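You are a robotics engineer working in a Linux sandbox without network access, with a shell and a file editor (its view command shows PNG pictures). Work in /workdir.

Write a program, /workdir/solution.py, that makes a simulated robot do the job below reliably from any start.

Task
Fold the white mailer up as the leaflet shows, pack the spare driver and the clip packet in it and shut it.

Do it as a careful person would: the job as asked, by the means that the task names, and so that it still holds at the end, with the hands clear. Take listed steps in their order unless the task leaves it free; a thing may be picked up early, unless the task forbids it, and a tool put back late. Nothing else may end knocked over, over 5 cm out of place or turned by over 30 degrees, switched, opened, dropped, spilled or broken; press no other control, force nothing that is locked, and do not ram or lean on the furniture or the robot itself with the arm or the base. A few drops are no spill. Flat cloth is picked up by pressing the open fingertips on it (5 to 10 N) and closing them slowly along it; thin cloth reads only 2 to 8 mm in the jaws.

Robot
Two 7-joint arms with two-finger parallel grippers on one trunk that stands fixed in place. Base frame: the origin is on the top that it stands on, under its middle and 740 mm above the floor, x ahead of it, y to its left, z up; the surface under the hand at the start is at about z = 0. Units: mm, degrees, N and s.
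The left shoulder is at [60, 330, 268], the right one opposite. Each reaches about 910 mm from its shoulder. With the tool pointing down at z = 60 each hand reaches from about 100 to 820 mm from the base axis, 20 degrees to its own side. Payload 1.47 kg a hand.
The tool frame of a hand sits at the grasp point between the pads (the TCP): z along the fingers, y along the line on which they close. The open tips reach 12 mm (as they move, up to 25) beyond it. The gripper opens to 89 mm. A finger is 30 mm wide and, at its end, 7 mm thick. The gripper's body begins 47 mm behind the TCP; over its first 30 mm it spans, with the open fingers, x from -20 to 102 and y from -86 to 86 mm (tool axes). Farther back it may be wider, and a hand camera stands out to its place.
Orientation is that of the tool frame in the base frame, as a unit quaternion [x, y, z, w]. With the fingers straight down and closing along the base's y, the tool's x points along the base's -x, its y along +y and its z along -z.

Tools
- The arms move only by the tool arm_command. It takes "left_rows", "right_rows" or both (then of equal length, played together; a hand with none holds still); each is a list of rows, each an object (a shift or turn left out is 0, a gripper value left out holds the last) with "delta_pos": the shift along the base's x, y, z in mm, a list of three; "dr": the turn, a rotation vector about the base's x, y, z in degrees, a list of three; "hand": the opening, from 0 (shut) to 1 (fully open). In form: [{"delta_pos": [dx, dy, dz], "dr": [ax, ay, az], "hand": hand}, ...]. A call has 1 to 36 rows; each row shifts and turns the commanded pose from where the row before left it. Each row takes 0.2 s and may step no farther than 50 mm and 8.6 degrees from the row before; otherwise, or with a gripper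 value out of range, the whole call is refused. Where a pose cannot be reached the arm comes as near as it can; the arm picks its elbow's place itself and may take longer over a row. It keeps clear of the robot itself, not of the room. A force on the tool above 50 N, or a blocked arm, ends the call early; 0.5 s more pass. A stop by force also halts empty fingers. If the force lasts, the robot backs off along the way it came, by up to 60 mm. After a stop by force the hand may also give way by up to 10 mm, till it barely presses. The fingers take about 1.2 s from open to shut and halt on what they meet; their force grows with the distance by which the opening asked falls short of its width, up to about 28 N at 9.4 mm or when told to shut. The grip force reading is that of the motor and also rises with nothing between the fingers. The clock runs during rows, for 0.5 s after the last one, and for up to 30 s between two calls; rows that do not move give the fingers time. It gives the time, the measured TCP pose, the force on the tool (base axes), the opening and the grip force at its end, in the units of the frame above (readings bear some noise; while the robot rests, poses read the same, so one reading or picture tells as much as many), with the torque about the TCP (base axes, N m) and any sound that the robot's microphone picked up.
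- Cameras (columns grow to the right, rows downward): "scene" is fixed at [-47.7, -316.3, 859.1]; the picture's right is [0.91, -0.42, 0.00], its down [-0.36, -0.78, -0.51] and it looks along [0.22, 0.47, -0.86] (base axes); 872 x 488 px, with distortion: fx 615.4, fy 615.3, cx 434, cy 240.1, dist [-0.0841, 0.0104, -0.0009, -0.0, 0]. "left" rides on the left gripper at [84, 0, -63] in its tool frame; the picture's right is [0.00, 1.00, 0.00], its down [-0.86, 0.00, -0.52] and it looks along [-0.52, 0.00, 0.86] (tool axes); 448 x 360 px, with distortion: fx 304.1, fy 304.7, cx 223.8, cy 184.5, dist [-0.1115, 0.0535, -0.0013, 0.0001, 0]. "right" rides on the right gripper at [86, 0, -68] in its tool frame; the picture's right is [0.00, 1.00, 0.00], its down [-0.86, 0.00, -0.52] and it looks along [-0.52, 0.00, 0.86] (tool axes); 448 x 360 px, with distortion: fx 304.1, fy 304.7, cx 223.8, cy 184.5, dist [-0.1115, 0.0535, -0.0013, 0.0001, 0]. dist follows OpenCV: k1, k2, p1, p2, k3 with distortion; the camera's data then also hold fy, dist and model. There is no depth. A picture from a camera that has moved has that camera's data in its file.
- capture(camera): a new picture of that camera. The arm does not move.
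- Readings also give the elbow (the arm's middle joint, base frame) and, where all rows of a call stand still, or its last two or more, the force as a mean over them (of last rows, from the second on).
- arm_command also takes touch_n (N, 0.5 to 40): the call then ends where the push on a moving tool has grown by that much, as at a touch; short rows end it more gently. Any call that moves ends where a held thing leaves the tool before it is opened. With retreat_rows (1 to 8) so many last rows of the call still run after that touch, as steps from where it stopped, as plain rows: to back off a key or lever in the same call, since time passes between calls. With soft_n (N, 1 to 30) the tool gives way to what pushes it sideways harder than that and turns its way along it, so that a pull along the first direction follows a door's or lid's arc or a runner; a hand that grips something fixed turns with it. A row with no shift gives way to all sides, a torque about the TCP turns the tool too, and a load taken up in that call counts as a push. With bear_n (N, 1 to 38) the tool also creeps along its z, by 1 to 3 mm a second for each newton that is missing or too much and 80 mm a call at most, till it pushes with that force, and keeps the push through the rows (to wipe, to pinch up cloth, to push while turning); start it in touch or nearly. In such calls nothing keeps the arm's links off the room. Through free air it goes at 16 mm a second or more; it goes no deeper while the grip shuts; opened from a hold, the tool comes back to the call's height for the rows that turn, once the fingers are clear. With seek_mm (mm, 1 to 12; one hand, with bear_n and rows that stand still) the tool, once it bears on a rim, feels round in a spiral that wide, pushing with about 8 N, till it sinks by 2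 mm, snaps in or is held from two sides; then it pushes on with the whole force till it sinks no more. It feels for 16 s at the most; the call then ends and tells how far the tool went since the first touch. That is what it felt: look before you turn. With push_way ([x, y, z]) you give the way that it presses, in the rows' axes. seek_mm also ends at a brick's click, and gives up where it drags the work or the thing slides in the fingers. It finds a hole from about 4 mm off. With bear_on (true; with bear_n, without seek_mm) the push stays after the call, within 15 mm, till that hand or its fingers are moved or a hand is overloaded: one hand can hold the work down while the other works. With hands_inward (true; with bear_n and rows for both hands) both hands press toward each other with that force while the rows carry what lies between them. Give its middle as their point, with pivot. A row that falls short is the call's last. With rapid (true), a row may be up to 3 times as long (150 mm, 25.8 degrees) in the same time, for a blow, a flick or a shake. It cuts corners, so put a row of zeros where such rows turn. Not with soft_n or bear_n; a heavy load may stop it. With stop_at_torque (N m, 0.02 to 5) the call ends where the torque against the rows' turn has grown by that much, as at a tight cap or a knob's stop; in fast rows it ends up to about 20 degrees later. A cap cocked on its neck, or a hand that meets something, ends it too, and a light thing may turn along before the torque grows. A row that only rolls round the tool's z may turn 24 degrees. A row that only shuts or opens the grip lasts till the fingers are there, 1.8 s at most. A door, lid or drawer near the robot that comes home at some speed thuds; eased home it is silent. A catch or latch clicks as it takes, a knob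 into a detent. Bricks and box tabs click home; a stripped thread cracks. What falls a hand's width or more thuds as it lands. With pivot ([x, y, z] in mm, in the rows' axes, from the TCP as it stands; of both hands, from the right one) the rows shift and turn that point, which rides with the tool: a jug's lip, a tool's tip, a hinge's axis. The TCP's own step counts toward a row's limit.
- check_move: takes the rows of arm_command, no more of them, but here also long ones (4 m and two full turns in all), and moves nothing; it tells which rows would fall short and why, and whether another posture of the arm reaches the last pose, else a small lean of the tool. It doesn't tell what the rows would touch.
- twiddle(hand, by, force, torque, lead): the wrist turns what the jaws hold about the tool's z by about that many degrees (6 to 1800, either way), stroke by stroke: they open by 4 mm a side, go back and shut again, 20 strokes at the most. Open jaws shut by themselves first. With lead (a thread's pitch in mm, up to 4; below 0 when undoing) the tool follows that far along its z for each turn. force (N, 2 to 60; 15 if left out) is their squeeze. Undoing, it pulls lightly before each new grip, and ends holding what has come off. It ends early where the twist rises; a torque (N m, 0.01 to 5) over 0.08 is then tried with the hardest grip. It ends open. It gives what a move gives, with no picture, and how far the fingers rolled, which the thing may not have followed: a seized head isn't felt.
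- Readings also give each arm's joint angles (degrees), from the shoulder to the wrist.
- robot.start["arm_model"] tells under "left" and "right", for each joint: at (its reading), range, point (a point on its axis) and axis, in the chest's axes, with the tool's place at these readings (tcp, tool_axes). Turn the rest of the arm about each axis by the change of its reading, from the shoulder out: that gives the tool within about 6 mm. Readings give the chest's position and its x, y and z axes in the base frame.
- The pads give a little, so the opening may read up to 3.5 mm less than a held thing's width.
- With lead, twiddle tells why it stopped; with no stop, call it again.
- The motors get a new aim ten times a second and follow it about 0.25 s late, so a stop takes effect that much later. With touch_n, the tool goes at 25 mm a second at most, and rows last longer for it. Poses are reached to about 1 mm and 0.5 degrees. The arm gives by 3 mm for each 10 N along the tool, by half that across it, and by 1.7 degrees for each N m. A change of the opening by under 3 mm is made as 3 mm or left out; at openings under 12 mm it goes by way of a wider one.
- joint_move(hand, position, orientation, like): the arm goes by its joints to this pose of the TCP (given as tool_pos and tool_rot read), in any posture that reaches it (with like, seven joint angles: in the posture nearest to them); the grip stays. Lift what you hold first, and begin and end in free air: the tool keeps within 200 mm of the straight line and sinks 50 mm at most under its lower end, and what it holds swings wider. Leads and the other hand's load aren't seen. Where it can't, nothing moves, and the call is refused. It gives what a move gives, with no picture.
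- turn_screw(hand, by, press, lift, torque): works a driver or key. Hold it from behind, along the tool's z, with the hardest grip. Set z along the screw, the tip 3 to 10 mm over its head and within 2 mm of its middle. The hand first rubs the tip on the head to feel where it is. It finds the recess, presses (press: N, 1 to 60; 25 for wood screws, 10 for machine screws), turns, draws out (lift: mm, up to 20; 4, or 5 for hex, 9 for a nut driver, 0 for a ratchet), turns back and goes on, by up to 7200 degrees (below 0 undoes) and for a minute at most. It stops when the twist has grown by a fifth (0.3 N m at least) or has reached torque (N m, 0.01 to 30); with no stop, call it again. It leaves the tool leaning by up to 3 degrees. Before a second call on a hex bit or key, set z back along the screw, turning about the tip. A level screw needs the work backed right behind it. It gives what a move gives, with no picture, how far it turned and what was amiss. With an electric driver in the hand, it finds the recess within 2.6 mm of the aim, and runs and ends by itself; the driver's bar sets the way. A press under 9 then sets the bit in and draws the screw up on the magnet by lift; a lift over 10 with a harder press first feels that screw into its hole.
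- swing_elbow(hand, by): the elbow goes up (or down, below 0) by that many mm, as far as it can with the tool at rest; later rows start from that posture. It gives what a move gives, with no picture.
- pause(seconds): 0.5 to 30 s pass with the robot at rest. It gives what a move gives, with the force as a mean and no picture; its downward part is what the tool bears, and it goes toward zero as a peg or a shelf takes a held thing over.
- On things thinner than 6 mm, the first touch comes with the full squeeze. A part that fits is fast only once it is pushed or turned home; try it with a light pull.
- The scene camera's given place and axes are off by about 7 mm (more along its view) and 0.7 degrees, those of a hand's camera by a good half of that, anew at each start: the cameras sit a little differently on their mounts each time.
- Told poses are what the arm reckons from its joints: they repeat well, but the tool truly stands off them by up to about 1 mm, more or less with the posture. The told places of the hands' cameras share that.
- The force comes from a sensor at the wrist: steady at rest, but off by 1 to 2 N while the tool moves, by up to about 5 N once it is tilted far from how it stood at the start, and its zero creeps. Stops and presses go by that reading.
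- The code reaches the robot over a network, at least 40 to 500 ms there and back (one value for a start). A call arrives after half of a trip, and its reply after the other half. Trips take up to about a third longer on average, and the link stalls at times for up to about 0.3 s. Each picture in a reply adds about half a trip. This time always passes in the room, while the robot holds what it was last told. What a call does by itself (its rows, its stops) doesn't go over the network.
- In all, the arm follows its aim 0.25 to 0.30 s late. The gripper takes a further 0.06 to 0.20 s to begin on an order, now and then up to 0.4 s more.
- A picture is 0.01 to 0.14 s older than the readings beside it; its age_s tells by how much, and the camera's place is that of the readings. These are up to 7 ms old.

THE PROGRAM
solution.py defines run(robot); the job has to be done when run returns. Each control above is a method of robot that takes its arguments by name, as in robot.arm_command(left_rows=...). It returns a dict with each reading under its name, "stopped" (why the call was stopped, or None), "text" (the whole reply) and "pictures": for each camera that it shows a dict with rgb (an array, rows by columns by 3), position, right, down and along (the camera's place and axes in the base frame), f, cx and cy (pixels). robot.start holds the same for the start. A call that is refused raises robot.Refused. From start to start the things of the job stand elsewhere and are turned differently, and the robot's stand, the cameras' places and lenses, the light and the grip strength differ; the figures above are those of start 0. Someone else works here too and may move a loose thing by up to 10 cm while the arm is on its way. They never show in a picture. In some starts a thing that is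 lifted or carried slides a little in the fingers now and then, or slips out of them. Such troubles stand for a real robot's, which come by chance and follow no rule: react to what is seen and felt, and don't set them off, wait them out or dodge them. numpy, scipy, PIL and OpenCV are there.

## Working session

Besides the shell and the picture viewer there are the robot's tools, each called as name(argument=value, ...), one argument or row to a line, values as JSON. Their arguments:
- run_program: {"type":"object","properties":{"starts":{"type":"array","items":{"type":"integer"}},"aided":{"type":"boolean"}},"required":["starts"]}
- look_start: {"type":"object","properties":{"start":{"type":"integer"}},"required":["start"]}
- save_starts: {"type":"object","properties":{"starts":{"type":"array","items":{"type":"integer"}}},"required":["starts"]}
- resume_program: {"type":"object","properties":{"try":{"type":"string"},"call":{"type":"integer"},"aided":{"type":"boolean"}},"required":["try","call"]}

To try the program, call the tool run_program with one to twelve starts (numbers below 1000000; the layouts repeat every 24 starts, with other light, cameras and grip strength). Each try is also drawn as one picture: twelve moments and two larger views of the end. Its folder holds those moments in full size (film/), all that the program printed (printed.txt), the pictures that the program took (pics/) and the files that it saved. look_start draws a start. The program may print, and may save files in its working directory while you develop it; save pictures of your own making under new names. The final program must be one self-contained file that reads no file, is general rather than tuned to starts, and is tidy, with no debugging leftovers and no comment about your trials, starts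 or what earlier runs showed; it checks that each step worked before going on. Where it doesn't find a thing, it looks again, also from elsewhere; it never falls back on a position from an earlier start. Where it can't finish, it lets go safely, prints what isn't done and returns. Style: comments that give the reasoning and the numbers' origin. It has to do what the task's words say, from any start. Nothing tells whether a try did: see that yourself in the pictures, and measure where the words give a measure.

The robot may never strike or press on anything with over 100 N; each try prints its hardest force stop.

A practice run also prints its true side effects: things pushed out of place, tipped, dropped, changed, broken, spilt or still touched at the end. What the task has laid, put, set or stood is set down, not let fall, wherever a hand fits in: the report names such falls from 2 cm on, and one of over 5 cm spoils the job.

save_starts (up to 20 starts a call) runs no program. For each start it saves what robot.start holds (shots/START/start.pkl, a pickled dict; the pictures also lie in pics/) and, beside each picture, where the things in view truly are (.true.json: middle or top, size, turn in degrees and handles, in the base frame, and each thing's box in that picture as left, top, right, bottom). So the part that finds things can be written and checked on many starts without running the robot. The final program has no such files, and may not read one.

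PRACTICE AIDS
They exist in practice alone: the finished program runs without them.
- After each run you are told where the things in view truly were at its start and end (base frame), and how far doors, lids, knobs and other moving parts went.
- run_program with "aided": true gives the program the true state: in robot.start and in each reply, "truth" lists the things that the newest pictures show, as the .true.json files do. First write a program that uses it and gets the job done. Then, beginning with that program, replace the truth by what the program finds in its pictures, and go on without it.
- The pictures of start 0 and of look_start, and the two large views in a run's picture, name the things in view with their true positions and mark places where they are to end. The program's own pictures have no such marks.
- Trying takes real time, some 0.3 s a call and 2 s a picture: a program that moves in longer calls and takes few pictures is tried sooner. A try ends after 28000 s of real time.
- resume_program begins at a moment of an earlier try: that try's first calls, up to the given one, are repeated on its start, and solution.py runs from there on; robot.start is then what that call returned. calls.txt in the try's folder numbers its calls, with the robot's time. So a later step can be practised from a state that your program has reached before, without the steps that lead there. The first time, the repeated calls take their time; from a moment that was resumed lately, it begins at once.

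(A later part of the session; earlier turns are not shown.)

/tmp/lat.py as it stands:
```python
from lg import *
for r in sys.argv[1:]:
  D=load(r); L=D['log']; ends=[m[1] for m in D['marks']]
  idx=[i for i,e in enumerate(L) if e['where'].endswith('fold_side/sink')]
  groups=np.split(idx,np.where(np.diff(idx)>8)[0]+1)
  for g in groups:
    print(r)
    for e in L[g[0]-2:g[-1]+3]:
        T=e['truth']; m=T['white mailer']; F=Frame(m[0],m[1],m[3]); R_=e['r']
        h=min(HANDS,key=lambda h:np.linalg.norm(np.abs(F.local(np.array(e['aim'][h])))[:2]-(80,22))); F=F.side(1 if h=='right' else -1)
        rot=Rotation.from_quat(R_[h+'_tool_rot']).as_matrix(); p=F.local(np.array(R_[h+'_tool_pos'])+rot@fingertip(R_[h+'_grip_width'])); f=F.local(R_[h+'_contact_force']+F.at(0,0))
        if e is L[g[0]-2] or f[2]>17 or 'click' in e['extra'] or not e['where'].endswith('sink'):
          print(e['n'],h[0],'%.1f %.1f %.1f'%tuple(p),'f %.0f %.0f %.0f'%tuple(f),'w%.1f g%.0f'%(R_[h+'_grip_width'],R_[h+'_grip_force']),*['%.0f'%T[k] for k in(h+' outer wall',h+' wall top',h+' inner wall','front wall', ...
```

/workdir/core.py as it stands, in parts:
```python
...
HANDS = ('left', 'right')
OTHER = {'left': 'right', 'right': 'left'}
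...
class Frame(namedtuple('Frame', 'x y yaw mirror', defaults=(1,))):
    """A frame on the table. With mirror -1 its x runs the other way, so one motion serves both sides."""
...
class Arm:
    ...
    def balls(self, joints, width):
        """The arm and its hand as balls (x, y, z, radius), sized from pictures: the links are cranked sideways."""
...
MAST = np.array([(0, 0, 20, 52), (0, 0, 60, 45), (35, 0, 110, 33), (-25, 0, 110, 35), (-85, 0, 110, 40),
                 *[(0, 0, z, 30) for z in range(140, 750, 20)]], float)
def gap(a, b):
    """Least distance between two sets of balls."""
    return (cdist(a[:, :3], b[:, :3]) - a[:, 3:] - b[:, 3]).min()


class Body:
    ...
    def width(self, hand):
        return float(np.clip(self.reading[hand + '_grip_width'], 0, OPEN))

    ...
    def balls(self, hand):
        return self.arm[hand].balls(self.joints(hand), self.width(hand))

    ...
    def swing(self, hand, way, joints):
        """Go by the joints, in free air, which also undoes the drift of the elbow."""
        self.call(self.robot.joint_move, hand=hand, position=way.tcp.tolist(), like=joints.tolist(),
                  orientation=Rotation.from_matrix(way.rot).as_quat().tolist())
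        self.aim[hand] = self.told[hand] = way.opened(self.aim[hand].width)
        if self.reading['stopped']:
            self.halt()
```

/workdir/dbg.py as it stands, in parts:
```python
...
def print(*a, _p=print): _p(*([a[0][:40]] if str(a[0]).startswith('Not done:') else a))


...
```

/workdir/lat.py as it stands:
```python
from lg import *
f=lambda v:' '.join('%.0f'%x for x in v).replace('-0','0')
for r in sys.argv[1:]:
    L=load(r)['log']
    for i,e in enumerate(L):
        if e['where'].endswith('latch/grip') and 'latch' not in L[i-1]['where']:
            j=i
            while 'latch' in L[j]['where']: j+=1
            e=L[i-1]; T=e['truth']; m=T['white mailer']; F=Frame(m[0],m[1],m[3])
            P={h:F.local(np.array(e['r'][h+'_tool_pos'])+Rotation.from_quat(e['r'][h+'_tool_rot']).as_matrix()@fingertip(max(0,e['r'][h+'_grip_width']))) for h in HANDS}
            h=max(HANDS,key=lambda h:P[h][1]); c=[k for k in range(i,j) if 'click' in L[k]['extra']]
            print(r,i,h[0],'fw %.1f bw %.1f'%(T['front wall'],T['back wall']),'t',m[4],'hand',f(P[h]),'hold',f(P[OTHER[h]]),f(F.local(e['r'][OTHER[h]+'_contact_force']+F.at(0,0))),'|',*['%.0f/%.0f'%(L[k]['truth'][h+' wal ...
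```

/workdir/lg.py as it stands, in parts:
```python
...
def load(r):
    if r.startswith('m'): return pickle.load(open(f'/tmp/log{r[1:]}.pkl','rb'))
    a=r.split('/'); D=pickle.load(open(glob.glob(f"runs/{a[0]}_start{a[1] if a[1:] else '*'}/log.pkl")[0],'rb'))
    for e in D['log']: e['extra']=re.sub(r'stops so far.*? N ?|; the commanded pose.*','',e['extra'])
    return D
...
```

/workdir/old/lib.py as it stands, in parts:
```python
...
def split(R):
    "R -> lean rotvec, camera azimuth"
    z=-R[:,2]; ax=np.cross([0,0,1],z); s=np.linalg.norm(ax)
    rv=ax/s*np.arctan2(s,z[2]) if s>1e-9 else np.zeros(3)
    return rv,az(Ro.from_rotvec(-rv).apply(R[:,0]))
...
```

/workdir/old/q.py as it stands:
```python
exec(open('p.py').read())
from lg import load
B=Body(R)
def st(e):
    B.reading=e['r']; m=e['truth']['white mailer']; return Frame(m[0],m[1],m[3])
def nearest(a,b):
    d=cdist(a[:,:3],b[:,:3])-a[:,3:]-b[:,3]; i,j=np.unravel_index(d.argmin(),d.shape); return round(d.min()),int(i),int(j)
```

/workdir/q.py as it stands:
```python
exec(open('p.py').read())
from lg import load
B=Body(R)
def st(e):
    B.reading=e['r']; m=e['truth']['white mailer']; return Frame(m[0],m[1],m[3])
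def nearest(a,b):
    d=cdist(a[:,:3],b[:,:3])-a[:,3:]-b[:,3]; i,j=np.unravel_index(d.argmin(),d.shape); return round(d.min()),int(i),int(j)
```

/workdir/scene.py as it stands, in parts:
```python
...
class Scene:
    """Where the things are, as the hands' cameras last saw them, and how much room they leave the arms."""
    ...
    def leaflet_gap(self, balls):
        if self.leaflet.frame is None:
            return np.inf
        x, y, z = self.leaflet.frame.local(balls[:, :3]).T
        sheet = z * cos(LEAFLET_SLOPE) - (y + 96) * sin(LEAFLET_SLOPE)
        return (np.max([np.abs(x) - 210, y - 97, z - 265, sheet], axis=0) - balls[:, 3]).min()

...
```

run_program(
  starts=[96,100,101,103,106,107,110,114],
  aided=true,
)

```text
start 96: the program ran to its end; ended at 968 s after 516 calls; force stops 0; side effects: none; picture: runs/052_start96/film.png
truly, at the start (base frame, mm): white mailer middle [70.0, 152.0, 2.0], turned -85.0 degrees; spare driver middle [203.0, 370.0, 11.0], turned -82.0 degrees; clip packet middle [217.0, -117.0, 9.0], turned -59.0 degrees; leaflet middle [486.0, 128.0, 133.0], turned -81.0 degrees; white mailer tuck flap middle [304.0, 173.0, 2.0], turned to -0.0 degrees (shut 90.0, open 0.0); white mailer right lid wing middle [237.0, 72.0, 2.0], turned to 0.0 degrees (shut 90.0, open 0.0); white mailer lid middle [229.0, 167.0, 2.0], turned to -0.0 degrees (shut 90.0, open 0.0); white mailer left lid wing middle [220.0, 261.0, 2.0], turned to 0.0 degrees (shut 90.0, open 0.0); white mailer right back ear middle [158.0, 58.0, 2.0], turned to 0.0 degrees (shut 90.0, open 0.0); white mailer back wall middle [150.0, 159.0, 2.0], turned to -0.0 degrees (shut 90.0, open 0.0); white mailer left back ear middle [139.0, 260.0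, 2.0], turned to 0.0 degrees (shut 90.0, open 0.0)
truly, at the end (base frame, mm): white mailer middle [296.0, 18.0, 2.0], turned -92.0 degrees; spare driver middle [302.0, 49.0, 14.0], turned -4.0 degrees; white mailer inside top [300.0, 18.0, 3.0], turned -92.0 degrees; clip packet middle [298.0, -10.0, 12.0], turned -2.0 degrees
truly, parts that move: white mailer tuck flap turns from 90 (shut) to 0 (open) degrees: -0 at the start, -32.9 to 115.4 on the way, 88.1 at the end; white mailer right lid wing turns from 90 (shut) to 0 (open) degrees: 0 at the start, -1.5 to 172 on the way, 97.1 at the end; white mailer lid turns from 90 (shut) to 0 (open) degrees: -0 at the start, -13.7 to 91.5 on the way, 91.5 at the end; white mailer left lid wing turns from 90 (shut) to 0 (open) degrees: 0 at the start, -1.4 to 172 on the way, 99.6 at the end; white mailer right back ear turns from 90 (shut) to 0 (open) degrees: 0 at the start, -1.3 to 152.4 on the way, 89.4 at the end; white mailer back wall turns from 90 (shut) to 0 (open) degrees: -0 at the start, -0.1 to 136 on the way, 91.2 at the end; white mailer left back ear turns from 90 (shut) to 0 (open) degrees: 0 at the start, -2 to 152.9 on the way, 89.4 at the end; white mailer right inner wall turns from 90 (shut) to 0 (open) degrees: -0 at the start, -0 to 127.5 on the way, 89.2 at the end
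9 #408 753s (301 20 -90) bw=89 fw=91 lbe=89 lfe=89 liw=95 low=90 lwt=84 rbe=89 rfe=89 riw=86 row=90 rwt=94 tf=4
Could not pack the clip packet: the clip packet is not in the jaws.
The mailer is packed and shut.
end #516 968s (296 18 -92) liw=98 llw=100 lwt=81 l=92 riw=89 rlw=97 rwt=90 tf=88 1669

start 100: the program ran to its end; ended at 1061 s after 490 calls; force stops 0; side effects: none; picture: runs/052_start100/film.png
truly, at the start (base frame, mm): white mailer middle [140.0, 155.0, 2.0], turned -116.0 degrees; spare driver middle [107.0, 522.0, 11.0], turned -35.0 degrees; white mailer inside top [143.0, 153.0, 3.0], turned -116.0 degrees; clip packet middle [72.0, -152.0, 9.0], turned -141.0 degrees; leaflet middle [493.0, 230.0, 133.0], turned -84.0 degrees; white mailer tuck flap middle [351.0, 52.0, 2.0], turned to -0.0 degrees (shut 90.0, open 0.0); white mailer lid middle [283.0, 85.0, 2.0], turned to -0.0 degrees (shut 90.0, open 0.0); white mailer left lid wing middle [324.0, 171.0, 2.0], turned to 0.0 degrees (shut 90.0, open 0.0); white mailer right lid wing middle [242.0, 0.0, 2.0], turned to 0.0 degrees (shut 90.0, open 0.0); white mailer back wall middle [212.0, 120.0, 2.0], turned to -0.0 degrees (shut 90.0, open 0.0); white mailer left back ear middle [255.0, 211.0, 2.0], turned to 0.0 degrees (shut 90.0, open 0.0); white mailer right back ear middle [167.0, 29.0, 2.0], turned to 0.0 degrees (shut 90.0, open 0.0); white mailer left outer wall middle [190.0, 258.0, 2.0], turned to -0.0 degrees (shut 90.0, open 0.0)
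truly, at the end (base frame, mm): white mailer middle [303.0, 18.0, 2.0], turned -92.0 degrees; spare driver middle [304.0, 54.0, 14.0], turned 175.0 degrees; white mailer inside top [307.0, 18.0, 3.0], turned -92.0 degrees; clip packet middle [303.0, -9.0, 12.0], turned -2.0 degrees; leaflet middle [493.0, 230.0, 133.0], turned -84.0 degrees
truly, parts that move: white mailer tuck flap turns from 90 (shut) to 0 (open) degrees: -0 at the start, -34.4 to 114.9 on the way, 88.1 at the end; white mailer lid turns from 90 (shut) to 0 (open) degrees: -0 at the start, -13.6 to 91.5 on the way, 91.5 at the end; white mailer left lid wing turns from 90 (shut) to 0 (open) degrees: 0 at the start, -1.5 to 172 on the way, 97.1 at the end; white mailer right lid wing turns from 90 (shut) to 0 (open) degrees: 0 at the start, -1.4 to 172 on the way, 101.8 at the end; white mailer back wall turns from 90 (shut) to 0 (open) degrees: -0 at the start, -0.1 to 136.6 on the way, 91.2 at the end; white mailer left back ear turns from 90 (shut) to 0 (open) degrees: 0 at the start, -1.3 to 151.2 on the way, 89.4 at the end; white mailer right back ear turns from 90 (shut) to 0 (open) degrees: 0 at the start, -2.7 to 152.6 on the way, 89.4 at the end; white mailer left outer wall turns from 90 (shut) to 0 (open) degrees: -0 at the start, -0.1 to 90.5 on the way, 89.6 at the end
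1 #43 93s (140 155 -116)
Could not draw the blank out: the clip packet has been moved.
The mailer is packed and shut.
end #490 1060s (303 18 -92) bw=91 fw=89 lbe=89 lfe=89 liw=92 llw=97 low=90 lwt=87 l=92 rbe=89 rfe=89 riw=89 rlw=102 row=90 rwt=91 tf=88 1698

start 101: the program ran to its end; ended at 929 s after 464 calls; force stops 0; side effects: none; picture: runs/052_start101/film.png
truly, at the start (base frame, mm): white mailer middle [173.0, 56.0, 2.0], turned -52.0 degrees; spare driver middle [195.0, 525.0, 11.0], turned 75.0 degrees; white mailer inside top [176.0, 58.0, 3.0], turned -52.0 degrees; leaflet middle [527.0, 215.0, 133.0], turned -93.0 degrees; white mailer right lid wing middle [357.0, 78.0, 2.0], turned to 0.0 degrees (shut 90.0, open 0.0); white mailer right back ear middle [297.0, 24.0, 2.0], turned to 0.0 degrees (shut 90.0, open 0.0); white mailer right inner wall middle [286.0, -89.0, 2.0], turned to -0.0 degrees (shut 90.0, open 0.0); white mailer tuck flap middle [358.0, 200.0, 2.0], turned to -0.0 degrees (shut 90.0, open 0.0); white mailer lid middle [299.0, 154.0, 2.0], turned to -0.0 degrees (shut 90.0, open 0.0); white mailer right wall top middle [265.0, -63.0, 2.0], turned to -0.0 degrees (shut 90.0, open 0.0); white mailer right outer wall middle [243.0, -35.0, 2.0], turned to -0.0 degrees (shut 90.0, open 0.0); white mailer back wall middle [236.0, 105.0, 2.0], turned to -0.0 degrees (shut 90.0, open 0.0); white mailer right front ear middle [173.0, -73.0, 2.0], turned to -0.0 degrees (shut 90.0, open 0.0); white mailer left lid wing middle [240.0, 228.0, 2.0], turned to 0.0 degrees (shut 90.0, open 0.0); white mailer left back ear middle [173.0, 184.0, 2.0], turned to 0.0 degrees (shut 90.0, open 0.0); white mailer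 front wall middle [110.0, 6.0, 2.0], turned to 0.0 degrees (shut 90.0, open 0.0)
truly, at the end (base frame, mm): white mailer middle [301.0, 20.0, 2.0], turned -93.0 degrees; spare driver middle [305.0, 51.0, 14.0], turned 176.0 degrees; white mailer inside top [305.0, 20.0, 3.0], turned -93.0 degrees; clip packet middle [301.0, -9.0, 12.0], turned 177.0 degrees
truly, parts that move: white mailer right lid wing turns from 90 (shut) to 0 (open) degrees: 0 at the start, -1.5 to 172 on the way, 96.5 at the end; white mailer right back ear turns from 90 (shut) to 0 (open) degrees: 0 at the start, -2.5 to 152 on the way, 89.4 at the end; white mailer right inner wall turns from 90 (shut) to 0 (open) degrees: -0 at the start, -0 to 125.7 on the way, 88.8 at the end; white mailer tuck flap turns from 90 (shut) to 0 (open) degrees: -0 at the start, -33.8 to 115.2 on the way, 88.1 at the end; white mailer lid turns from 90 (shut) to 0 (open) degrees: -0 at the start, -13.7 to 91.5 on the way, 91.5 at the end; white mailer right wall top turns from 90 (shut) to 0 (open) degrees: -0 at the start, -0.6 to 94.6 on the way, 90.6 at the end; white mailer right outer wall turns from 90 (shut) to 0 (open) degrees: -0 at the start, -4.9 to 90.5 on the way, 89.6 at the end; white mailer back wall turns from 90 (shut) to 0 (open) degrees: -0 at the start, -0.1 to 136.4 on the way, 91.2 at the end
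The mailer is packed and shut.
end #464 929s (301 20 -93) bw=91 fw=89 lbe=89 lfe=90 liw=94 llw=101 low=90 lwt=85 l=92 rbe=89 rfe=89 riw=89 rlw=96 row=90 rwt=91 tf=88 1592

start 103: the program ran to its end; ended at 1119 s after 536 calls; force stops 0; side effects: none; picture: runs/052_start103/film.png
truly, at the start (base frame, mm): white mailer middle [99.0, -165.0, 2.0], turned -111.0 degrees; spare driver middle [117.0, 139.0, 11.0], turned -139.0 degrees; white mailer inside top [103.0, -166.0, 3.0], turned -111.0 degrees; clip packet middle [190.0, -449.0, 9.0], turned 115.0 degrees; leaflet middle [478.0, -207.0, 133.0], turned -104.0 degrees; white mailer left lid wing middle [282.0, -134.0, 2.0], turned to 0.0 degrees (shut 90.0, open 0.0); white mailer tuck flap middle [317.0, -250.0, 2.0], turned to -0.0 degrees (shut 90.0, open 0.0); white mailer left back ear middle [210.0, -99.0, 2.0], turned to 0.0 degrees (shut 90.0, open 0.0); white mailer lid middle [248.0, -223.0, 2.0], turned to -0.0 degrees (shut 90.0, open 0.0); white mailer back wall middle [174.0, -194.0, 2.0], turned to -0.0 degrees (shut 90.0, open 0.0); white mailer left inner wall middle [166.0, 6.0, 2.0], turned to -0.0 degrees (shut 90.0, open 0.0); white mailer left wall top middle [154.0, -25.0, 2.0], turned to -0.0 degrees (shut 90.0, open 0.0); white mailer left outer wall middle [141.0, -58.0, 2.0], turned to -0.0 degrees (shut 90.0, open 0.0)
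truly, at the end (base frame, mm): white mailer middle [301.0, -19.0, 2.0], turned -89.0 degrees; leaflet middle [478.0, -207.0, 133.0], turned -104.0 degrees
truly, parts that move: white mailer left lid wing turns from 90 (shut) to 0 (open) degrees: 0 at the start, -1.5 to 172 on the way, 97.1 at the end; white mailer tuck flap turns from 90 (shut) to 0 (open) degrees: -0 at the start, -35 to 113.9 on the way, 88.1 at the end; white mailer left back ear turns from 90 (shut) to 0 (open) degrees: 0 at the start, -3.1 to 151.9 on the way, 89.4 at the end; white mailer lid turns from 90 (shut) to 0 (open) degrees: -0 at the start, -13.1 to 91.5 on the way, 91.5 at the end; white mailer back wall turns from 90 (shut) to 0 (open) degrees: -0 at the start, -0.3 to 136.9 on the way, 91.2 at the end; white mailer left inner wall turns from 90 (shut) to 0 (open) degrees: -0 at the start, -0 to 129.1 on the way, 88.5 at the end; white mailer left wall top turns from 90 (shut) to 0 (open) degrees: -0 at the start, -3.4 to 94.6 on the way, 90.8 at the end; white mailer left outer wall turns from 90 (shut) to 0 (open) degrees: -0 at the start, -5.6 to 90.5 on the way, 89.6 at the end
The mailer is packed and shut.
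end #536 1118s (301 -19 -89) bw=91 fw=89 lbe=89 lfe=89 liw=88 llw=97 low=90 lwt=91 l=92 rbe=89 rfe=89 riw=91 rlw=102 row=90 rwt=88 tf=88 1749

start 106: the program ran to its end; ended at 993 s after 481 calls; force stops 0; side effects: none; picture: runs/052_start106/film.png
truly, at the start (base frame, mm): white mailer middle [74.0, 161.0, 2.0], turned -146.0 degrees; spare driver middle [176.0, 384.0, 11.0], turned -137.0 degrees; white mailer inside top [77.0, 158.0, 3.0], turned -146.0 degrees; clip packet middle [52.0, -113.0, 9.0], turned -115.0 degrees; leaflet middle [524.0, 220.0, 133.0], turned -85.0 degrees; white mailer left lid wing middle [242.0, 82.0, 2.0], turned to 0.0 degrees (shut 90.0, open 0.0); white mailer tuck flap middle [205.0, -33.0, 2.0], turned to -0.0 degrees (shut 90.0, open 0.0); white mailer left back ear middle [203.0, 152.0, 2.0], turned to 0.0 degrees (shut 90.0, open 0.0); white mailer lid middle [163.0, 29.0, 2.0], turned to -0.0 degrees (shut 90.0, open 0.0)
truly, at the end (base frame, mm): white mailer middle [303.0, 19.0, 2.0], turned -92.0 degrees; spare driver middle [307.0, 51.0, 14.0], turned -3.0 degrees; white mailer inside top [307.0, 19.0, 3.0], turned -92.0 degrees; clip packet middle [305.0, -10.0, 12.0], turned -2.0 degrees
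truly, parts that move: white mailer left lid wing turns from 90 (shut) to 0 (open) degrees: 0 at the start, -1.5 to 172 on the way, 96.9 at the end; white mailer tuck flap turns from 90 (shut) to 0 (open) degrees: -0 at the start, -32.6 to 115.7 on the way, 88.1 at the end; white mailer left back ear turns from 90 (shut) to 0 (open) degrees: 0 at the start, -1.3 to 151.7 on the way, 89.4 at the end; white mailer lid turns from 90 (shut) to 0 (open) degrees: -0 at the start, -13.6 to 91.5 on the way, 91.5 at the end; white mailer left inner wall turns from 90 (shut) to 0 (open) degrees: -0 at the start, -0 to 126 on the way, 91.1 at the end; white mailer left wall top turns from 90 (shut) to 0 (open) degrees: -0 at the start, -0.1 to 94.5 on the way, 88.3 at the end; white mailer left front ear turns from 90 (shut) to 0 (open) degrees: -0 at the start, -3.4 to 159.6 on the way, 89.4 at the end; white mailer right lid wing turns from 90 (shut) to 0 (open) degrees: 0 at the start, -1.5 to 172 on the way, 97.3 at the end
The mailer is packed and shut.
end #481 992s (303 19 -92) bw=91 fw=89 lbe=89 lfe=89 liw=91 llw=97 low=90 lwt=88 l=92 rbe=89 rfe=89 riw=91 rlw=97 row=90 rwt=89 tf=88 1598

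start 107: the program ran to its end; ended at 1082 s after 602 calls; force stops 0; side effects: none; picture: runs/052_start107/film.png
truly, at the start (base frame, mm): white mailer middle [109.0, -110.0, 2.0], turned -95.0 degrees; spare driver middle [12.0, 226.0, 11.0], turned 70.0 degrees; clip packet middle [112.0, -496.0, 9.0], turned -130.0 degrees; leaflet middle [505.0, -90.0, 133.0], turned -92.0 degrees; white mailer tuck flap middle [343.0, -129.0, 2.0], turned to -0.0 degrees (shut 90.0, open 0.0); white mailer left lid wing middle [276.0, -28.0, 2.0], turned to 0.0 degrees (shut 90.0, open 0.0); white mailer lid middle [268.0, -123.0, 2.0], turned to -0.0 degrees (shut 90.0, open 0.0); white mailer right lid wing middle [260.0, -218.0, 2.0], turned to 0.0 degrees (shut 90.0, open 0.0); white mailer left back ear middle [196.0, -16.0, 2.0], turned to 0.0 degrees (shut 90.0, open 0.0); white mailer back wall middle [190.0, -117.0, 2.0], turned to -0.0 degrees (shut 90.0, open 0.0); white mailer right back ear middle [180.0, -218.0, 2.0], turned to 0.0 degrees (shut 90.0, open 0.0); white mailer left outer wall middle [119.0, 4.0, 2.0], turned to -0.0 degrees (shut 90.0, open 0.0); white mailer left wall top middle [121.0, 39.0, 2.0], turned to -0.0 degrees (shut 90.0, open 0.0); white mailer left inner wall middle [124.0, 73.0, 2.0], turned to -0.0 degrees (shut 90.0, open 0.0)
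truly, at the end (base frame, mm): 
truly, parts that move: white mailer tuck flap turns from 90 (shut) to 0 (open) degrees: -0 at the start, -34 to 115.2 on the way, 88.1 at the end; white mailer left lid wing turns from 90 (shut) to 0 (open) degrees: 0 at the start, -1.4 to 172 on the way, 96.8 at the end; white mailer lid turns from 90 (shut) to 0 (open) degrees: -0 at the start, -13.1 to 91.5 on the way, 91.5 at the end; white mailer right lid wing turns from 90 (shut) to 0 (open) degrees: 0 at the start, -1.4 to 172 on the way, 101.4 at the end; white mailer left back ear turns from 90 (shut) to 0 (open) degrees: 0 at the start, -2.7 to 151.1 on the way, 89.4 at the end; white mailer back wall turns from 90 (shut) to 0 (open) degrees: -0 at the start, -0.1 to 136.6 on the way, 91.2 at the end; white mailer right back ear turns from 90 (shut) to 0 (open) degrees: 0 at the start, -1.3 to 151.3 on the way, 89.4 at the end; white mailer left outer wall turns from 90 (shut) to 0 (open) degrees: -0 at the start, -4.7 to 90.5 on the way, 89.6 at the end
1 #92 150s (108 -108 -96)
Could not draw the blank out: the flap is not in the jaws.
1 #132 213s (108 -104 -97)
Could not draw the blank out: the flap is not in the jaws.
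The mailer is packed and shut.
end #602 1082s (299 -19 -89) bw=91 fw=89 lbe=89 lfe=89 liw=89 llw=97 low=90 lwt=91 l=92 rbe=89 rfe=89 riw=91 rlw=101 row=90 rwt=88 tf=88 1813

start 110: the program ran to its end; ended at 1024 s after 522 calls; force stops 0; side effects: none; picture: runs/052_start110/film.png
truly, at the start (base frame, mm): white mailer middle [3.0, 166.0, 2.0], turned -112.0 degrees; spare driver middle [162.0, 438.0, 11.0], turned 154.0 degrees; white mailer inside top [7.0, 165.0, 3.0], turned -112.0 degrees; clip packet middle [10.0, -179.0, 9.0], turned 3.0 degrees; leaflet middle [412.0, 272.0, 133.0], turned -77.0 degrees; white mailer tuck flap middle [221.0, 79.0, 2.0], turned to -0.0 degrees (shut 90.0, open 0.0)
truly, at the end (base frame, mm): white mailer middle [298.0, -3.0, 2.0], turned -81.0 degrees; spare driver middle [295.0, 28.0, 14.0], turned 8.0 degrees; white mailer inside top [302.0, -2.0, 3.0], turned -81.0 degrees; clip packet middle [305.0, -32.0, 12.0], turned -171.0 degrees; leaflet middle [402.0, 431.0, 133.0], turned -90.0 degrees
truly, parts that move: white mailer tuck flap turns from 90 (shut) to 0 (open) degrees: -0 at the start, -34 to 115.2 on the way, 88.1 at the end; white mailer right lid wing turns from 90 (shut) to 0 (open) degrees: 0 at the start, -1.5 to 172 on the way, 96.5 at the end; white mailer lid turns from 90 (shut) to 0 (open) degrees: -0 at the start, -13.5 to 91.5 on the way, 91.5 at the end; white mailer back wall turns from 90 (shut) to 0 (open) degrees: -0 at the start, -0.1 to 136.5 on the way, 91.2 at the end; white mailer right back ear turns from 90 (shut) to 0 (open) degrees: 0 at the start, -1.3 to 151 on the way, 89.4 at the end; white mailer left lid wing turns from 90 (shut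) to 0 (open) degrees: 0 at the start, -1.3 to 172 on the way, 101.3 at the end; white mailer left back ear turns from 90 (shut) to 0 (open) degrees: 0 at the start, -2.7 to 147.1 on the way, 89.4 at the end; white mailer right outer wall turns from 90 (shut) to 0 (open) degrees: -0 at the start, -0.1 to 90.5 on the way, 89.6 at the end
11 #457 886s (454 -180 -60) bw=90 fw=90 lbe=89 lfe=89 liw=91 llw=102 low=90 lwt=88 rbe=89 rfe=89 riw=88 row=90 rwt=92 tf=4
Could not fold in the other wing: stopped in row 10 (right hand): the arm was blocked (forearm on something outside); the commanded pose is now the measured one.
refused after 462 it found no way there; nothing moved
The mailer is packed and shut.
end #521 1024s (298 -3 -81) l=92 rlw=96 tf=88 1751

start 114: the program ran to its end; ended at 867 s after 466 calls; force stops 3, the hardest at 50 N; side effects: none; picture: runs/052_start114/film.png
truly, at the start (base frame, mm): white mailer middle [21.0, 174.0, 2.0], turned -107.0 degrees; spare driver middle [150.0, 465.0, 11.0], turned 75.0 degrees; white mailer inside top [25.0, 173.0, 3.0], turned -107.0 degrees; leaflet middle [425.0, 259.0, 133.0], turned -92.0 degrees; white mailer tuck flap middle [246.0, 107.0, 2.0], turned to -0.0 degrees (shut 90.0, open 0.0); white mailer lid middle [174.0, 129.0, 2.0], turned to -0.0 degrees (shut 90.0, open 0.0); white mailer left lid wing middle [201.0, 220.0, 2.0], turned to 0.0 degrees (shut 90.0, open 0.0); white mailer right lid wing middle [146.0, 38.0, 2.0], turned to 0.0 degrees (shut 90.0, open 0.0)
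truly, at the end (base frame, mm): clip packet middle [518.0, -99.0, 9.0], turned 90.0 degrees; leaflet middle [426.0, 259.0, 133.0], turned -91.0 degrees
truly, parts that move: white mailer tuck flap turns from 90 (shut) to 0 (open) degrees: -0 at the start, -33.7 to 89.6 on the way, 4.4 at the end; white mailer lid turns from 90 (shut) to 0 (open) degrees: -0 at the start, -0 to 7.1 on the way, 0.1 at the end; white mailer left lid wing turns from 90 (shut) to 0 (open) degrees: 0 at the start, -1.4 to 3.5 on the way, -1.1 at the end; white mailer right lid wing turns from 90 (shut) to 0 (open) degrees: 0 at the start, -1.4 to 0.3 on the way, -1.1 at the end; white mailer left inner wall turns from 90 (shut) to 0 (open) degrees: -0 at the start, -0 to 125.8 on the way, 89 at the end; white mailer right back ear turns from 90 (shut) to 0 (open) degrees: 0 at the start, -2.3 to 151.6 on the way, 89.4 at the end; white mailer back wall turns from 90 (shut) to 0 (open) degrees: -0 at the start, -0 to 136.3 on the way, 89.3 at the end; white mailer right inner wall turns from 90 (shut) to 0 (open) degrees: -0 at the start, -0 to 125.5 on the way, 86.6 at the end
1 #28 76s (21 174 -107)
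Could not draw the blank out: the spare driver has been moved.
1 #64 131s (21 174 -107)
Could not draw the blank out: stopped (right hand): the held thing left the tool; the commanded pose is now the measured one.
9 #423 791s (263 0 -80) bw=89 fw=90 lbe=89 lfe=89 liw=89 low=90 lwt=90 rbe=89 rfe=89 riw=87 row=90 rwt=93 tf=4
Could not pack the clip packet: stopped in row 3 (right hand): the force on the tool passed its limit at 50 N (the readings are from after the stop); the commanded pose is now the measured one.
9 #434 814s (263 0 -80)
Could not pack the clip packet: stopped (right hand): the force on the tool passed its limit at 50 N (the readings are from after the stop); the commanded pose is now the measured one.
9 #460 858s (263 0 -80)
Could not pack the clip packet: stopped in row 6 (right hand): the force on the tool passed its limit at 50 N (the readings are from after the stop); the commanded pose is now the measured one.
Not done: pack the clip packet, fold in 
end #466 866s (263 0 -80) 1440
```

View /workdir/runs/052_start110/film.png

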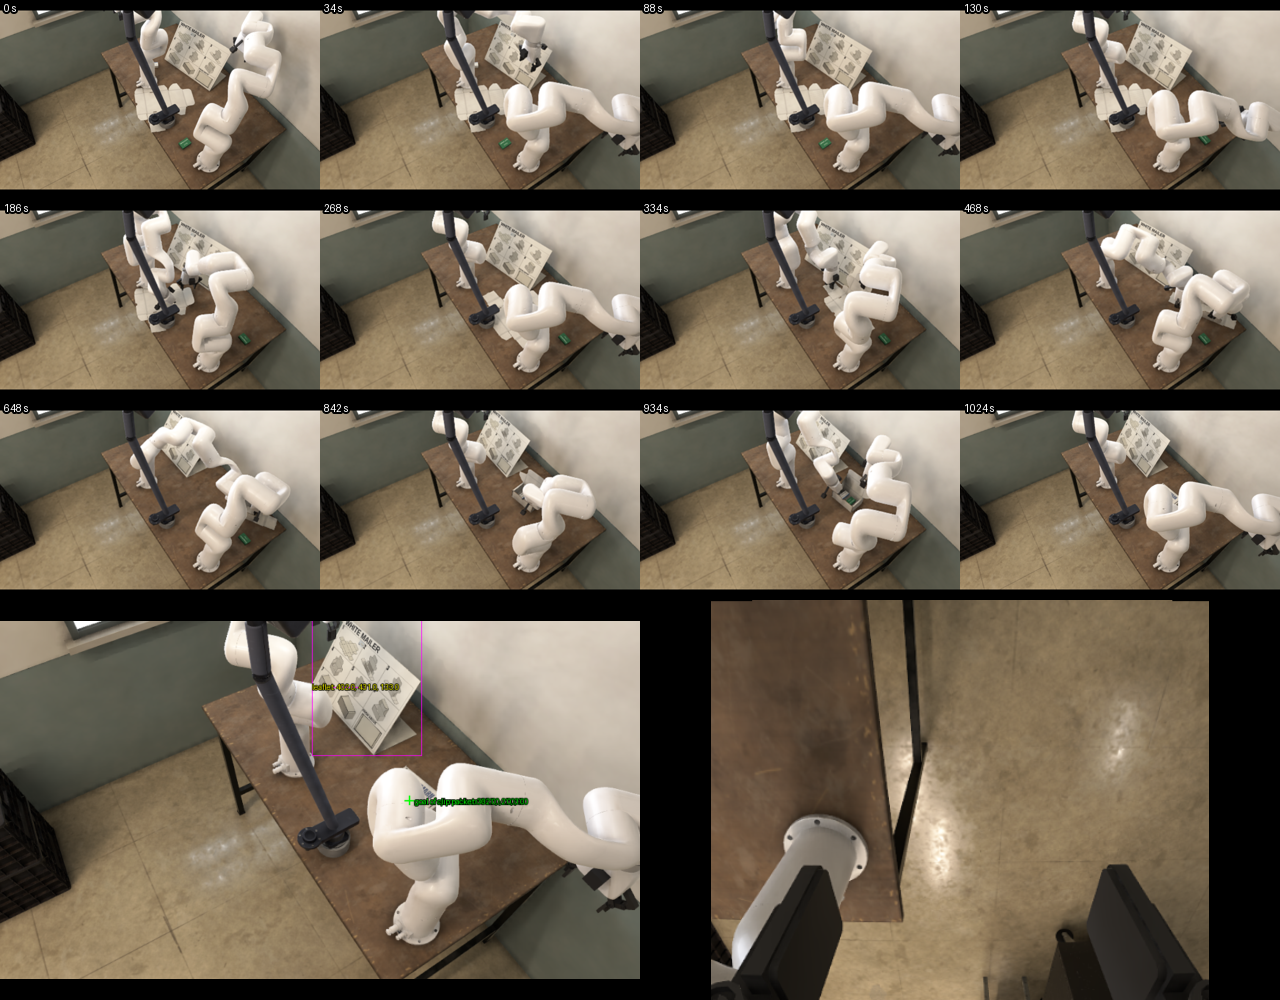

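```bash
cd /workdir && export OMP_NUM_THREADS=1 OPENBLAS_NUM_THREADS=1; cat lg.py | head -40; python3 lat.py 052/96 052/100 052/101 052/103 052/106 052/107 052/110 052/114 2>&1 | cut -c1-200 | head -20
```

```text
"""lg.py RUN[/START] from:to[:step] [hands] : compact listing of a try's log"""
import sys,glob,pickle,os
from core import *
def load(r):
    if r.startswith('m'): return pickle.load(open(f'/tmp/log{r[1:]}.pkl','rb'))
    a=r.split('/'); D=pickle.load(open(glob.glob(f"runs/{a[0]}_start{a[1] if a[1:] else '*'}/log.pkl")[0],'rb'))
    for e in D['log']: e['extra']=re.sub(r'stops so far.*? N ?|; the commanded pose.*','',e['extra'])
    return D
ab=lambda n:''.join(x[0] for x in n.split())
def listing(D,sl,hands='lr'):
    last={n:np.array(v) for n,v in D['log'][max(0,(sl.start or 0)-1)]['truth'].items()} if sl.start else {}; w0=None; f=lambda v:' '.join('%.0f'%x for x in v).replace('-0','0')
    for e in D['log'][sl]:
        T=e['truth']; m=T['white mailer']; F=Frame(m[0],m[1],m[3]); r=e['r']; o=[e['n']]; w='/'.join(e['where'].split('/')[-2:])
        if 'left_tool_pos' not in r: print(e['n'],'picture'); continue
        if w!=w0: o.append(w); w0=w
        for h in HANDS:
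            p=np.array(r[h+'_tool_pos'])+Rotation.from_quat(r[h+'_tool_rot']).as_matrix()@fingertip(max(0,r[h+'_grip_width']))
            if h[0] in hands and p[2]<240: o.append(f"{h[0].upper()}({f(F.local(p))})f({f(F.local(r[h+'_contact_force']+F.at(0,0)))})w{r[h+'_grip_width']:.0f}")
        for n,v in T.items():
            if np.abs(np.array(v)-last.get(n,0)).max()>1.5: last[n]=np.array(v); o.append(f"{ab(n)}={f(np.ravel(v))}")
        print(*o,e['extra'][:200])
if __name__=='__main__':
    a=[int(x) if x else None for x in sys.argv[2].split(':')]
    if a[0] and a[0]>0: a[0]-=1
    listing(load(sys.argv[1]),slice(*a),*sys.argv[3:])
052/96 285 l fw 91.1 bw 87.4 t 0 hand -77 23 31 hold 81 3 17 0 0 4 | 42/128 54/123 60/120 88/92 click 26/30 f31 sink
052/96 356 r fw 90.6 bw 88.5 t 0 hand 77 24 31 hold -80 -5 37 1 0 0 | 44/128 54/123 60/120 95/86 click 5/11 f13 sink
052/100 298 l fw 90.0 bw 86.9 t 0 hand -78 22 33 hold 80 2 18 -1 0 6 | 48/125 56/122 60/119 94/87 click 7/11 f23 sink
052/100 349 r fw 90.1 bw 88.6 t 0 hand 77 22 31 hold -80 -8 37 1 1 0 | 40/129 56/122 60/119 95/86 click 6/12 f22 sink
052/101 269 l fw 89.2 bw 86.2 t 0 hand -76 22 31 hold 81 0 18 -2 1 4 | 43/128 55/123 60/120 95/86 click 6/12 f19 sink
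052/101 323 r fw 89.5 bw 88.5 t 0 hand 78 23 31 hold -80 -8 37 2 1 0 | 48/126 54/123 60/119 95/86 click 6/11 f18 sink
052/103 343 r fw 89.6 bw 87.4 t 0 hand 78 23 31 hold -80 1 18 1 0 6 | 44/128 53/124 60/120 95/86 click 6/12 f16 sink
052/103 395 l fw 90.0 bw 88.5 t 0 hand -77 22 31 hold 81 -9 37 -2 0 0 | 40/129 53/124 59/120 95/86 click 6/11 f18 sink
052/106 288 l fw 88.8 bw 86.1 t 0 hand -78 23 31 hold 80 3 19 0 0 5 | 47/126 57/122 60/119 94/86 click 6/11 f19 sink
052/106 340 r fw 89.3 bw 88.5 t 0 hand 78 23 32 hold -80 -9 37 0 0 0 | 46/127 56/122 60/119 95/86 click 6/12 f19 sink
052/107 395 r fw 89.5 bw 86.8 t 0 hand 75 21 36 hold -80 1 18 0 -1 6 | 92/71 92/71 90/73 94/86 click 9/22 f9 sink
052/107 461 l fw 89.9 bw 88.5 t 0 hand -78 21 31 hold 80 -8 37 -3 -2 0 | 48/126 55/123 60/120 95/86 click 7/12 f22 sink
052/110 317 l fw 90.6 bw 83.9 t 0 hand -77 21 33 hold 80 2 18 1 -1 6 | 43/127 55/123 60/120 92/88 click 8/15 f20 sink
052/110 372 r fw 90.6 bw 88.5 t 0 hand 79 23 31 hold -79 -8 37 3 0 0 | 45/127 54/123 59/120 95/86 click 6/11 f19 sink
052/114 320 l fw 89.9 bw 84.6 t 0 hand -78 24 32 hold 80 2 18 0 -1 5 | 47/126 58/122 60/119 94/86 click 7/13 f20 sink
052/114 375 r fw 90.1 bw 88.5 t 0 hand 79 24 31 hold -80 -6 38 0 -1 0 | 48/126 58/122 60/119 94/87 click 6/11 f21 sink
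```

```bash
cd /workdir && export OMP_NUM_THREADS=1 OPENBLAS_NUM_THREADS=1 && cat > mv.py <<'E'
"""mv.py RUN/START.. : when the leaflet moved; step marks"""
from lg import *
for r in sys.argv[1:]:
    D=load(r); last=None; print(r,'marks',[(m[0],m[1]) for m in D['marks']])
    m=D['marks'][0][2]; print('  plan',np.round(m['plan'][0][:3]),np.round(m['plan'][1][:3]),m['plan'][2],{k:np.round(v[:3]).tolist() for k,v in m['plan'][3].items()},'leaflet seen',m['leaflet'] and np.round(m['leaflet'][:3]))
    seen=0
    for e in D['log']:
        v=e['truth'].get('leaflet')
        if v is None: continue
        v=np.array(v)
        if last is None or np.abs(v-last).max()>1.5: print('  ',seen,e['n'],e['where'],v.round()); last=v
        if 'leaflet' in e['fresh']: seen=e['n']
E
python3 mv.py 052/110 052/114 | cut -c1-220 | head -30; cat gaps.py | head -40
```

```text
052/110 marks [(1, 25), (2, 129), (3, 167), (4, 210), (5, 238), (6, 266), (7, 342), (8, 394), (9, 412), (10, 432), (11, 455), (12, 490), (13, 499), (14, 519)]
  plan [285. -40. -90.] [135. -40. -90.] -1 {1: [305.0, 0.0, -80.0], -1: [455.0, -180.0, -60.0]} leaflet seen [413. 271. -76.]
   0 1 attempt/survey/rise [412. 272. 133. -77.   0.]
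   215 395 attempt/pack/make_way/find/glances/park/hover/swing/swing [402. 431. 133. -90.   0.]
052/114 marks [(1, 24), (2, 124), (3, 162), (4, 203), (5, 231), (6, 259), (7, 343), (8, 397), (9, 415)]
  plan [265. -40. -90.] [145. -90. -90.] -1 {1: [265.0, 0.0, -80.0], -1: [320.0, -120.0, -40.0]} leaflet seen [426. 262. -91.]
   0 1 attempt/survey/rise [425. 259. 133. -92.   0.]
exec(open('q.py').read()); import glob
from collections import defaultdict
M=defaultdict(lambda:(99,''))
for f in sorted(glob.glob('runs/*/log.pkl')):
    for e in pickle.load(open(f,'rb'))['log']:
        if 'left_tool_pos' not in e['r']: continue
        B.reading=e['r']; bl={h:B.balls(h) for h in HANDS}
        for h in HANDS:
            b=bl[h]; g=[('self',)+nearest(b[SHOULDER],b[FOREARM]),('mast',)+nearest(b[6:],MAST),('arm',)+nearest(b[6:],bl[OTHER[h]])]
            if h+' hand out of reach' in e['extra']: print(f[5:16],e['n'],h,e['extra'].split('(row')[1][:50],[x for x in g if x[1]<45])
            for k,d,i,j in g:
                key=(k,e['name'][:3],'hand' if (j+20 if k=='self' else i+6)>30 else 'link')
                if d<M[key][0]: M[key]=(d,i,j,f[5:16],e['n'])
for k in sorted(M): print(k,M[k])
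```

```bash
cd /workdir && export OMP_NUM_THREADS=1 OPENBLAS_NUM_THREADS=1 && cat q.py | head -20; cat > lf.py <<'E'
"""lf.py RUN/START [limit]: logged poses near the leaflet (as first seen) or wall"""
exec(open('q.py').read())
from lg import load
for r in sys.argv[2:]:
    D=load(r); S=Scene(B); v=[e['truth']['leaflet'] for e in D['log'] if 'leaflet' in e['truth']][0]; S.leaflet.frame=Frame(v[0],v[1],v[3]); lim=float(sys.argv[1]); last=None
    for e in D['log']:
        if 'left_tool_pos' not in e['r']: continue
        B.reading=e['r']
        for h in HANDS:
            b=B.balls(h); g=[S.leaflet_gap(x[None]) for x in b]; w=640-(b[:,0]+b[:,3])
            for tag,a in (('leaf',g),('wall',w)):
                if min(a)<lim:
                    o=(r,h[0],tag,int(min(a))//4,int(np.argmin(a)))
                    if o!=last: print(r,e['n'],'/'.join(e['where'].split('/')[1:]),h[0],tag,round(min(a)),'ball',np.argmin(a),np.round(e['r'][h+'_joint angles']).astype(int))
                    last=o
E
python3 lf.py 5 052/110 | cut -c1-200 | head -30
```

```text
exec(open('p.py').read())
from lg import load
B=Body(R)
def st(e):
    B.reading=e['r']; m=e['truth']['white mailer']; return Frame(m[0],m[1],m[3])
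def nearest(a,b):
    d=cdist(a[:,:3],b[:,:3])-a[:,3:]-b[:,3]; i,j=np.unravel_index(d.argmin(),d.shape); return round(d.min()),int(i),int(j)
```

```bash
cd /workdir && export OMP_NUM_THREADS=1 OPENBLAS_NUM_THREADS=1 && python3 lf.py 22 052/110 | cut -c1-200 | head -40; python3 lg.py 052/110 455:458 | cut -c1-250
```

```text
052/110 1 survey/rise r leaf 21 ball 38 [  23   21   18   82   -6   78 -139]
052/110 298 fold_side/crease_side/take_flap/pry l leaf 20 ball 31 [  45   12    3  138   -2   31 -102]
052/110 299 fold_side/crease_side/take_flap/pry/catch_edge l leaf 14 ball 31 [  45   14    3  138   -2   29 -101]
052/110 302 fold_side/crease_side/take_flap/pry/catch_edge l leaf 15 ball 38 [  45   15    3  137   -2   30 -101]
052/110 447 fold_wing/travel l leaf 18 ball 43 [ 71  10 -27 134  66  13 104]
455 picture
456 end/grip R(80 -7 37)f(0 0 0)w30 
457 rise/end R(194 -39 109)f(0 0 0)w30 the right forearm leant on something, up to 28 N stopped in row 10 (right hand): the arm was blocked (forearm on something outside)
458 let_go/grip R(193 -40 111)f(0 0 0)w46 the right forearm leant on something, up to 25 N
```

```bash
cd /workdir && export OMP_NUM_THREADS=1 OPENBLAS_NUM_THREADS=1 && cat > sw.py <<'E'
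"""sw.py RUN/START..: joint moves whose time is off the straight-line law"""
exec(open('q.py').read())
X=[]
for r in sys.argv[1:]:
    D=load(r); S=Scene(B); v=[e['truth']['leaflet'] for e in D['log'] if 'leaflet' in e['truth']][0]; S.leaflet.frame=Frame(v[0],v[1],v[3])
    p=None
    for e in D['log']:
        if 'left_tool_pos' not in e['r']: continue
        if e['name']=='joint_move' and p:
            h=max(HANDS,key=lambda h:np.abs(np.subtract(e['r'][h+'_joint angles'],p['r'][h+'_joint angles'])).max())
            a,b=np.array(p['r'][h+'_joint angles']),np.array(e['r'][h+'_joint angles']); B.reading=e['r']
            bl=[B.arm[h].balls(q,B.width(h)) for q in np.linspace(a,b,15)]; o=B.balls(OTHER[h])
            X.append((r,e['n'],h[0],np.abs(b-a).max(),e['r']['time']-p['r']['time'],min(S.leaflet_gap(x) for x in bl),min(gap(x[6:],o) for x in bl),min(gap(x[6:],MAST) for x in bl),e['extra'][:80],'/'.join(e['where'].split('/')[1:-2]),a.round(),b.round()))
        p=e
for x in X:
    if 215<x[1]<396: print(x[1],x[2],'dq %.0f t %.1f leaf %.0f arm %.0f mast %.0f'%x[3:8],*x[8:10])
E
python3 sw.py 052/110 | head -50; ls runs/052_start110/film runs/052_start110/pics | head -70 | tr '\n' ' '
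```

```text
221 l dq 177 t 4.3 leaf 100 arm 189 mast 142  fold_ears/hold_front/park/hover
224 l dq 194 t 4.7 leaf 53 arm 96 mast 80  fold_ears/inspect/hover
227 l dq 22 t 1.3 leaf 124 arm 88 mast 64  fold_ears/travel/hover
236 l dq 18 t 1.2 leaf 124 arm 92 mast 79  fold_ears/inspect/hover
239 l dq 1 t 2.1 leaf 118 arm 94 mast 79  fold_ears/hold_front/take_wall/inspect/hover
242 l dq 20 t 1.3 leaf 124 arm 59 mast 57  fold_ears/hold_front/take_wall/travel/hover
249 r dq 93 t 2.7 leaf 244 arm 128 mast 148  fold_ears/hold_front/park/hover
252 r dq 162 t 4.1 leaf 169 arm 136 mast 144  fold_ears/inspect/hover
255 r dq 19 t 1.4 leaf 206 arm 136 mast 161  fold_ears/travel/hover
264 r dq 19 t 1.2 leaf 203 arm 135 mast 161  fold_ears/inspect/hover
267 r dq 162 t 4.9 leaf 169 arm 136 mast 144  fold_side/hold_ears/hold_front/park/hover
270 r dq 203 t 4.8 leaf 244 arm 118 mast 152  fold_side/hold_ears/sighted/hover
282 l dq 217 t 5.1 leaf 44 arm 126 mast 146  fold_side/hold_ears/park/hover
293 l dq 68 t 2.2 leaf 69 arm 349 mast 144  fold_side/inspect/hover
294 l dq 46 t 2.5 leaf 75 arm 29 mast 160  fold_side/inspect/hover
297 l dq 37 t 1.7 leaf 124 arm 46 mast 160  fold_side/crease_side/hover
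337 r dq 200 t 4.8 leaf 244 arm 51 mast 148  fold_side/park/hover
340 l dq 10 t 1.0 leaf 124 arm 166 mast 158  fold_side/inspect/hover
343 l dq 0 t 1.2 leaf 124 arm 170 mast 160  fold_side/clamp/take_wall/inspect/hover
346 l dq 26 t 1.4 leaf 124 arm 100 mast 118  fold_side/clamp/take_wall/travel/hover
351 r dq 101 t 2.8 leaf 168 arm 37 mast 144  fold_side/inspect/hover
354 r dq 30 t 1.5 leaf 212 arm 75 mast 169  fold_side/crease_side/hover
389 l dq 109 t 3.2 leaf 123 arm 177 mast 138  fold_side/park/hover
392 r dq 24 t 1.3 leaf 211 arm 248 mast 170  fold_side/inspect/hover
395 r dq 101 t 3.1 leaf 168 arm 231 mast 144  pack/make_way/find/glances/park/hover
runs/052_start110/film: 00_0s.png 01_34s.png 02_88s.png 03_130s.png 04_186s.png 05_268s.png 06_334s.png 07_468s.png 08_648s.png 09_842s.png 10_934s.png 11_1024s.png  runs/052_start110/pics: 000_left.json 000_left.png 000_right.json 000_right.png 000_scene.json 000_scene.png 005_left.json 005_left.png 009_right.json 009_right.png 012_right.json 012_right.png 014_right.json 014_right.png 017_right.json 017_right.png 019_right.json 019_right.png 023_left.json 023_left.png 026_left.json 026_left.png 028_left.json 028_left.png 031_left.json 031_left.png 036_left.json 036_left.png 051_left.json 051_left.png 058_right.json 058_right.png 076_right.json 076_right.png 080_left.json 080_left.png 096_right.json 096_right.png 128_right.json 128_right.png 142_right.json 142_right.png 156_right.json 156_right.png 161_left.json 161_left.png 182_left.json 182_left.png 199_right.json 199_right.png 203_left.json 203_left.png 231_left.json 231_left.png 245_right.json 
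```

```bash
cd /workdir && export OMP_NUM_THREADS=1 OPENBLAS_NUM_THREADS=1 && ls runs/052_start110/pics | grep png | sed -n '22,42p' | tr '\n' ' '; python3 - <<'E'
import cv2,numpy as np,glob
fs=sorted(f for f in glob.glob('runs/052_start110/pics/*.png') if 200<int(f.split('/')[-1][:3])<400)
ims=[cv2.putText(cv2.resize(cv2.imread(f),(300,240)),f.split('/')[-1][:5],(5,20),0,.7,(0,0,255),2) for f in fs][:15]
while len(ims)%5: ims.append(ims[0]*0)
cv2.imwrite('pics/m.png',np.vstack([np.hstack(ims[i:i+5]) for i in range(0,len(ims),5)]))
E
```

```text
156_right.png 161_left.png 182_left.png 199_right.png 203_left.png 231_left.png 245_right.png 249_right.png 262_left.png 276_left.png 278_left.png 292_right.png 307_right.png 312_right.png 337_left.png 387_left.png 389_left.png 397_right.png 441_right.png 444_left.png 448_left.png 
```

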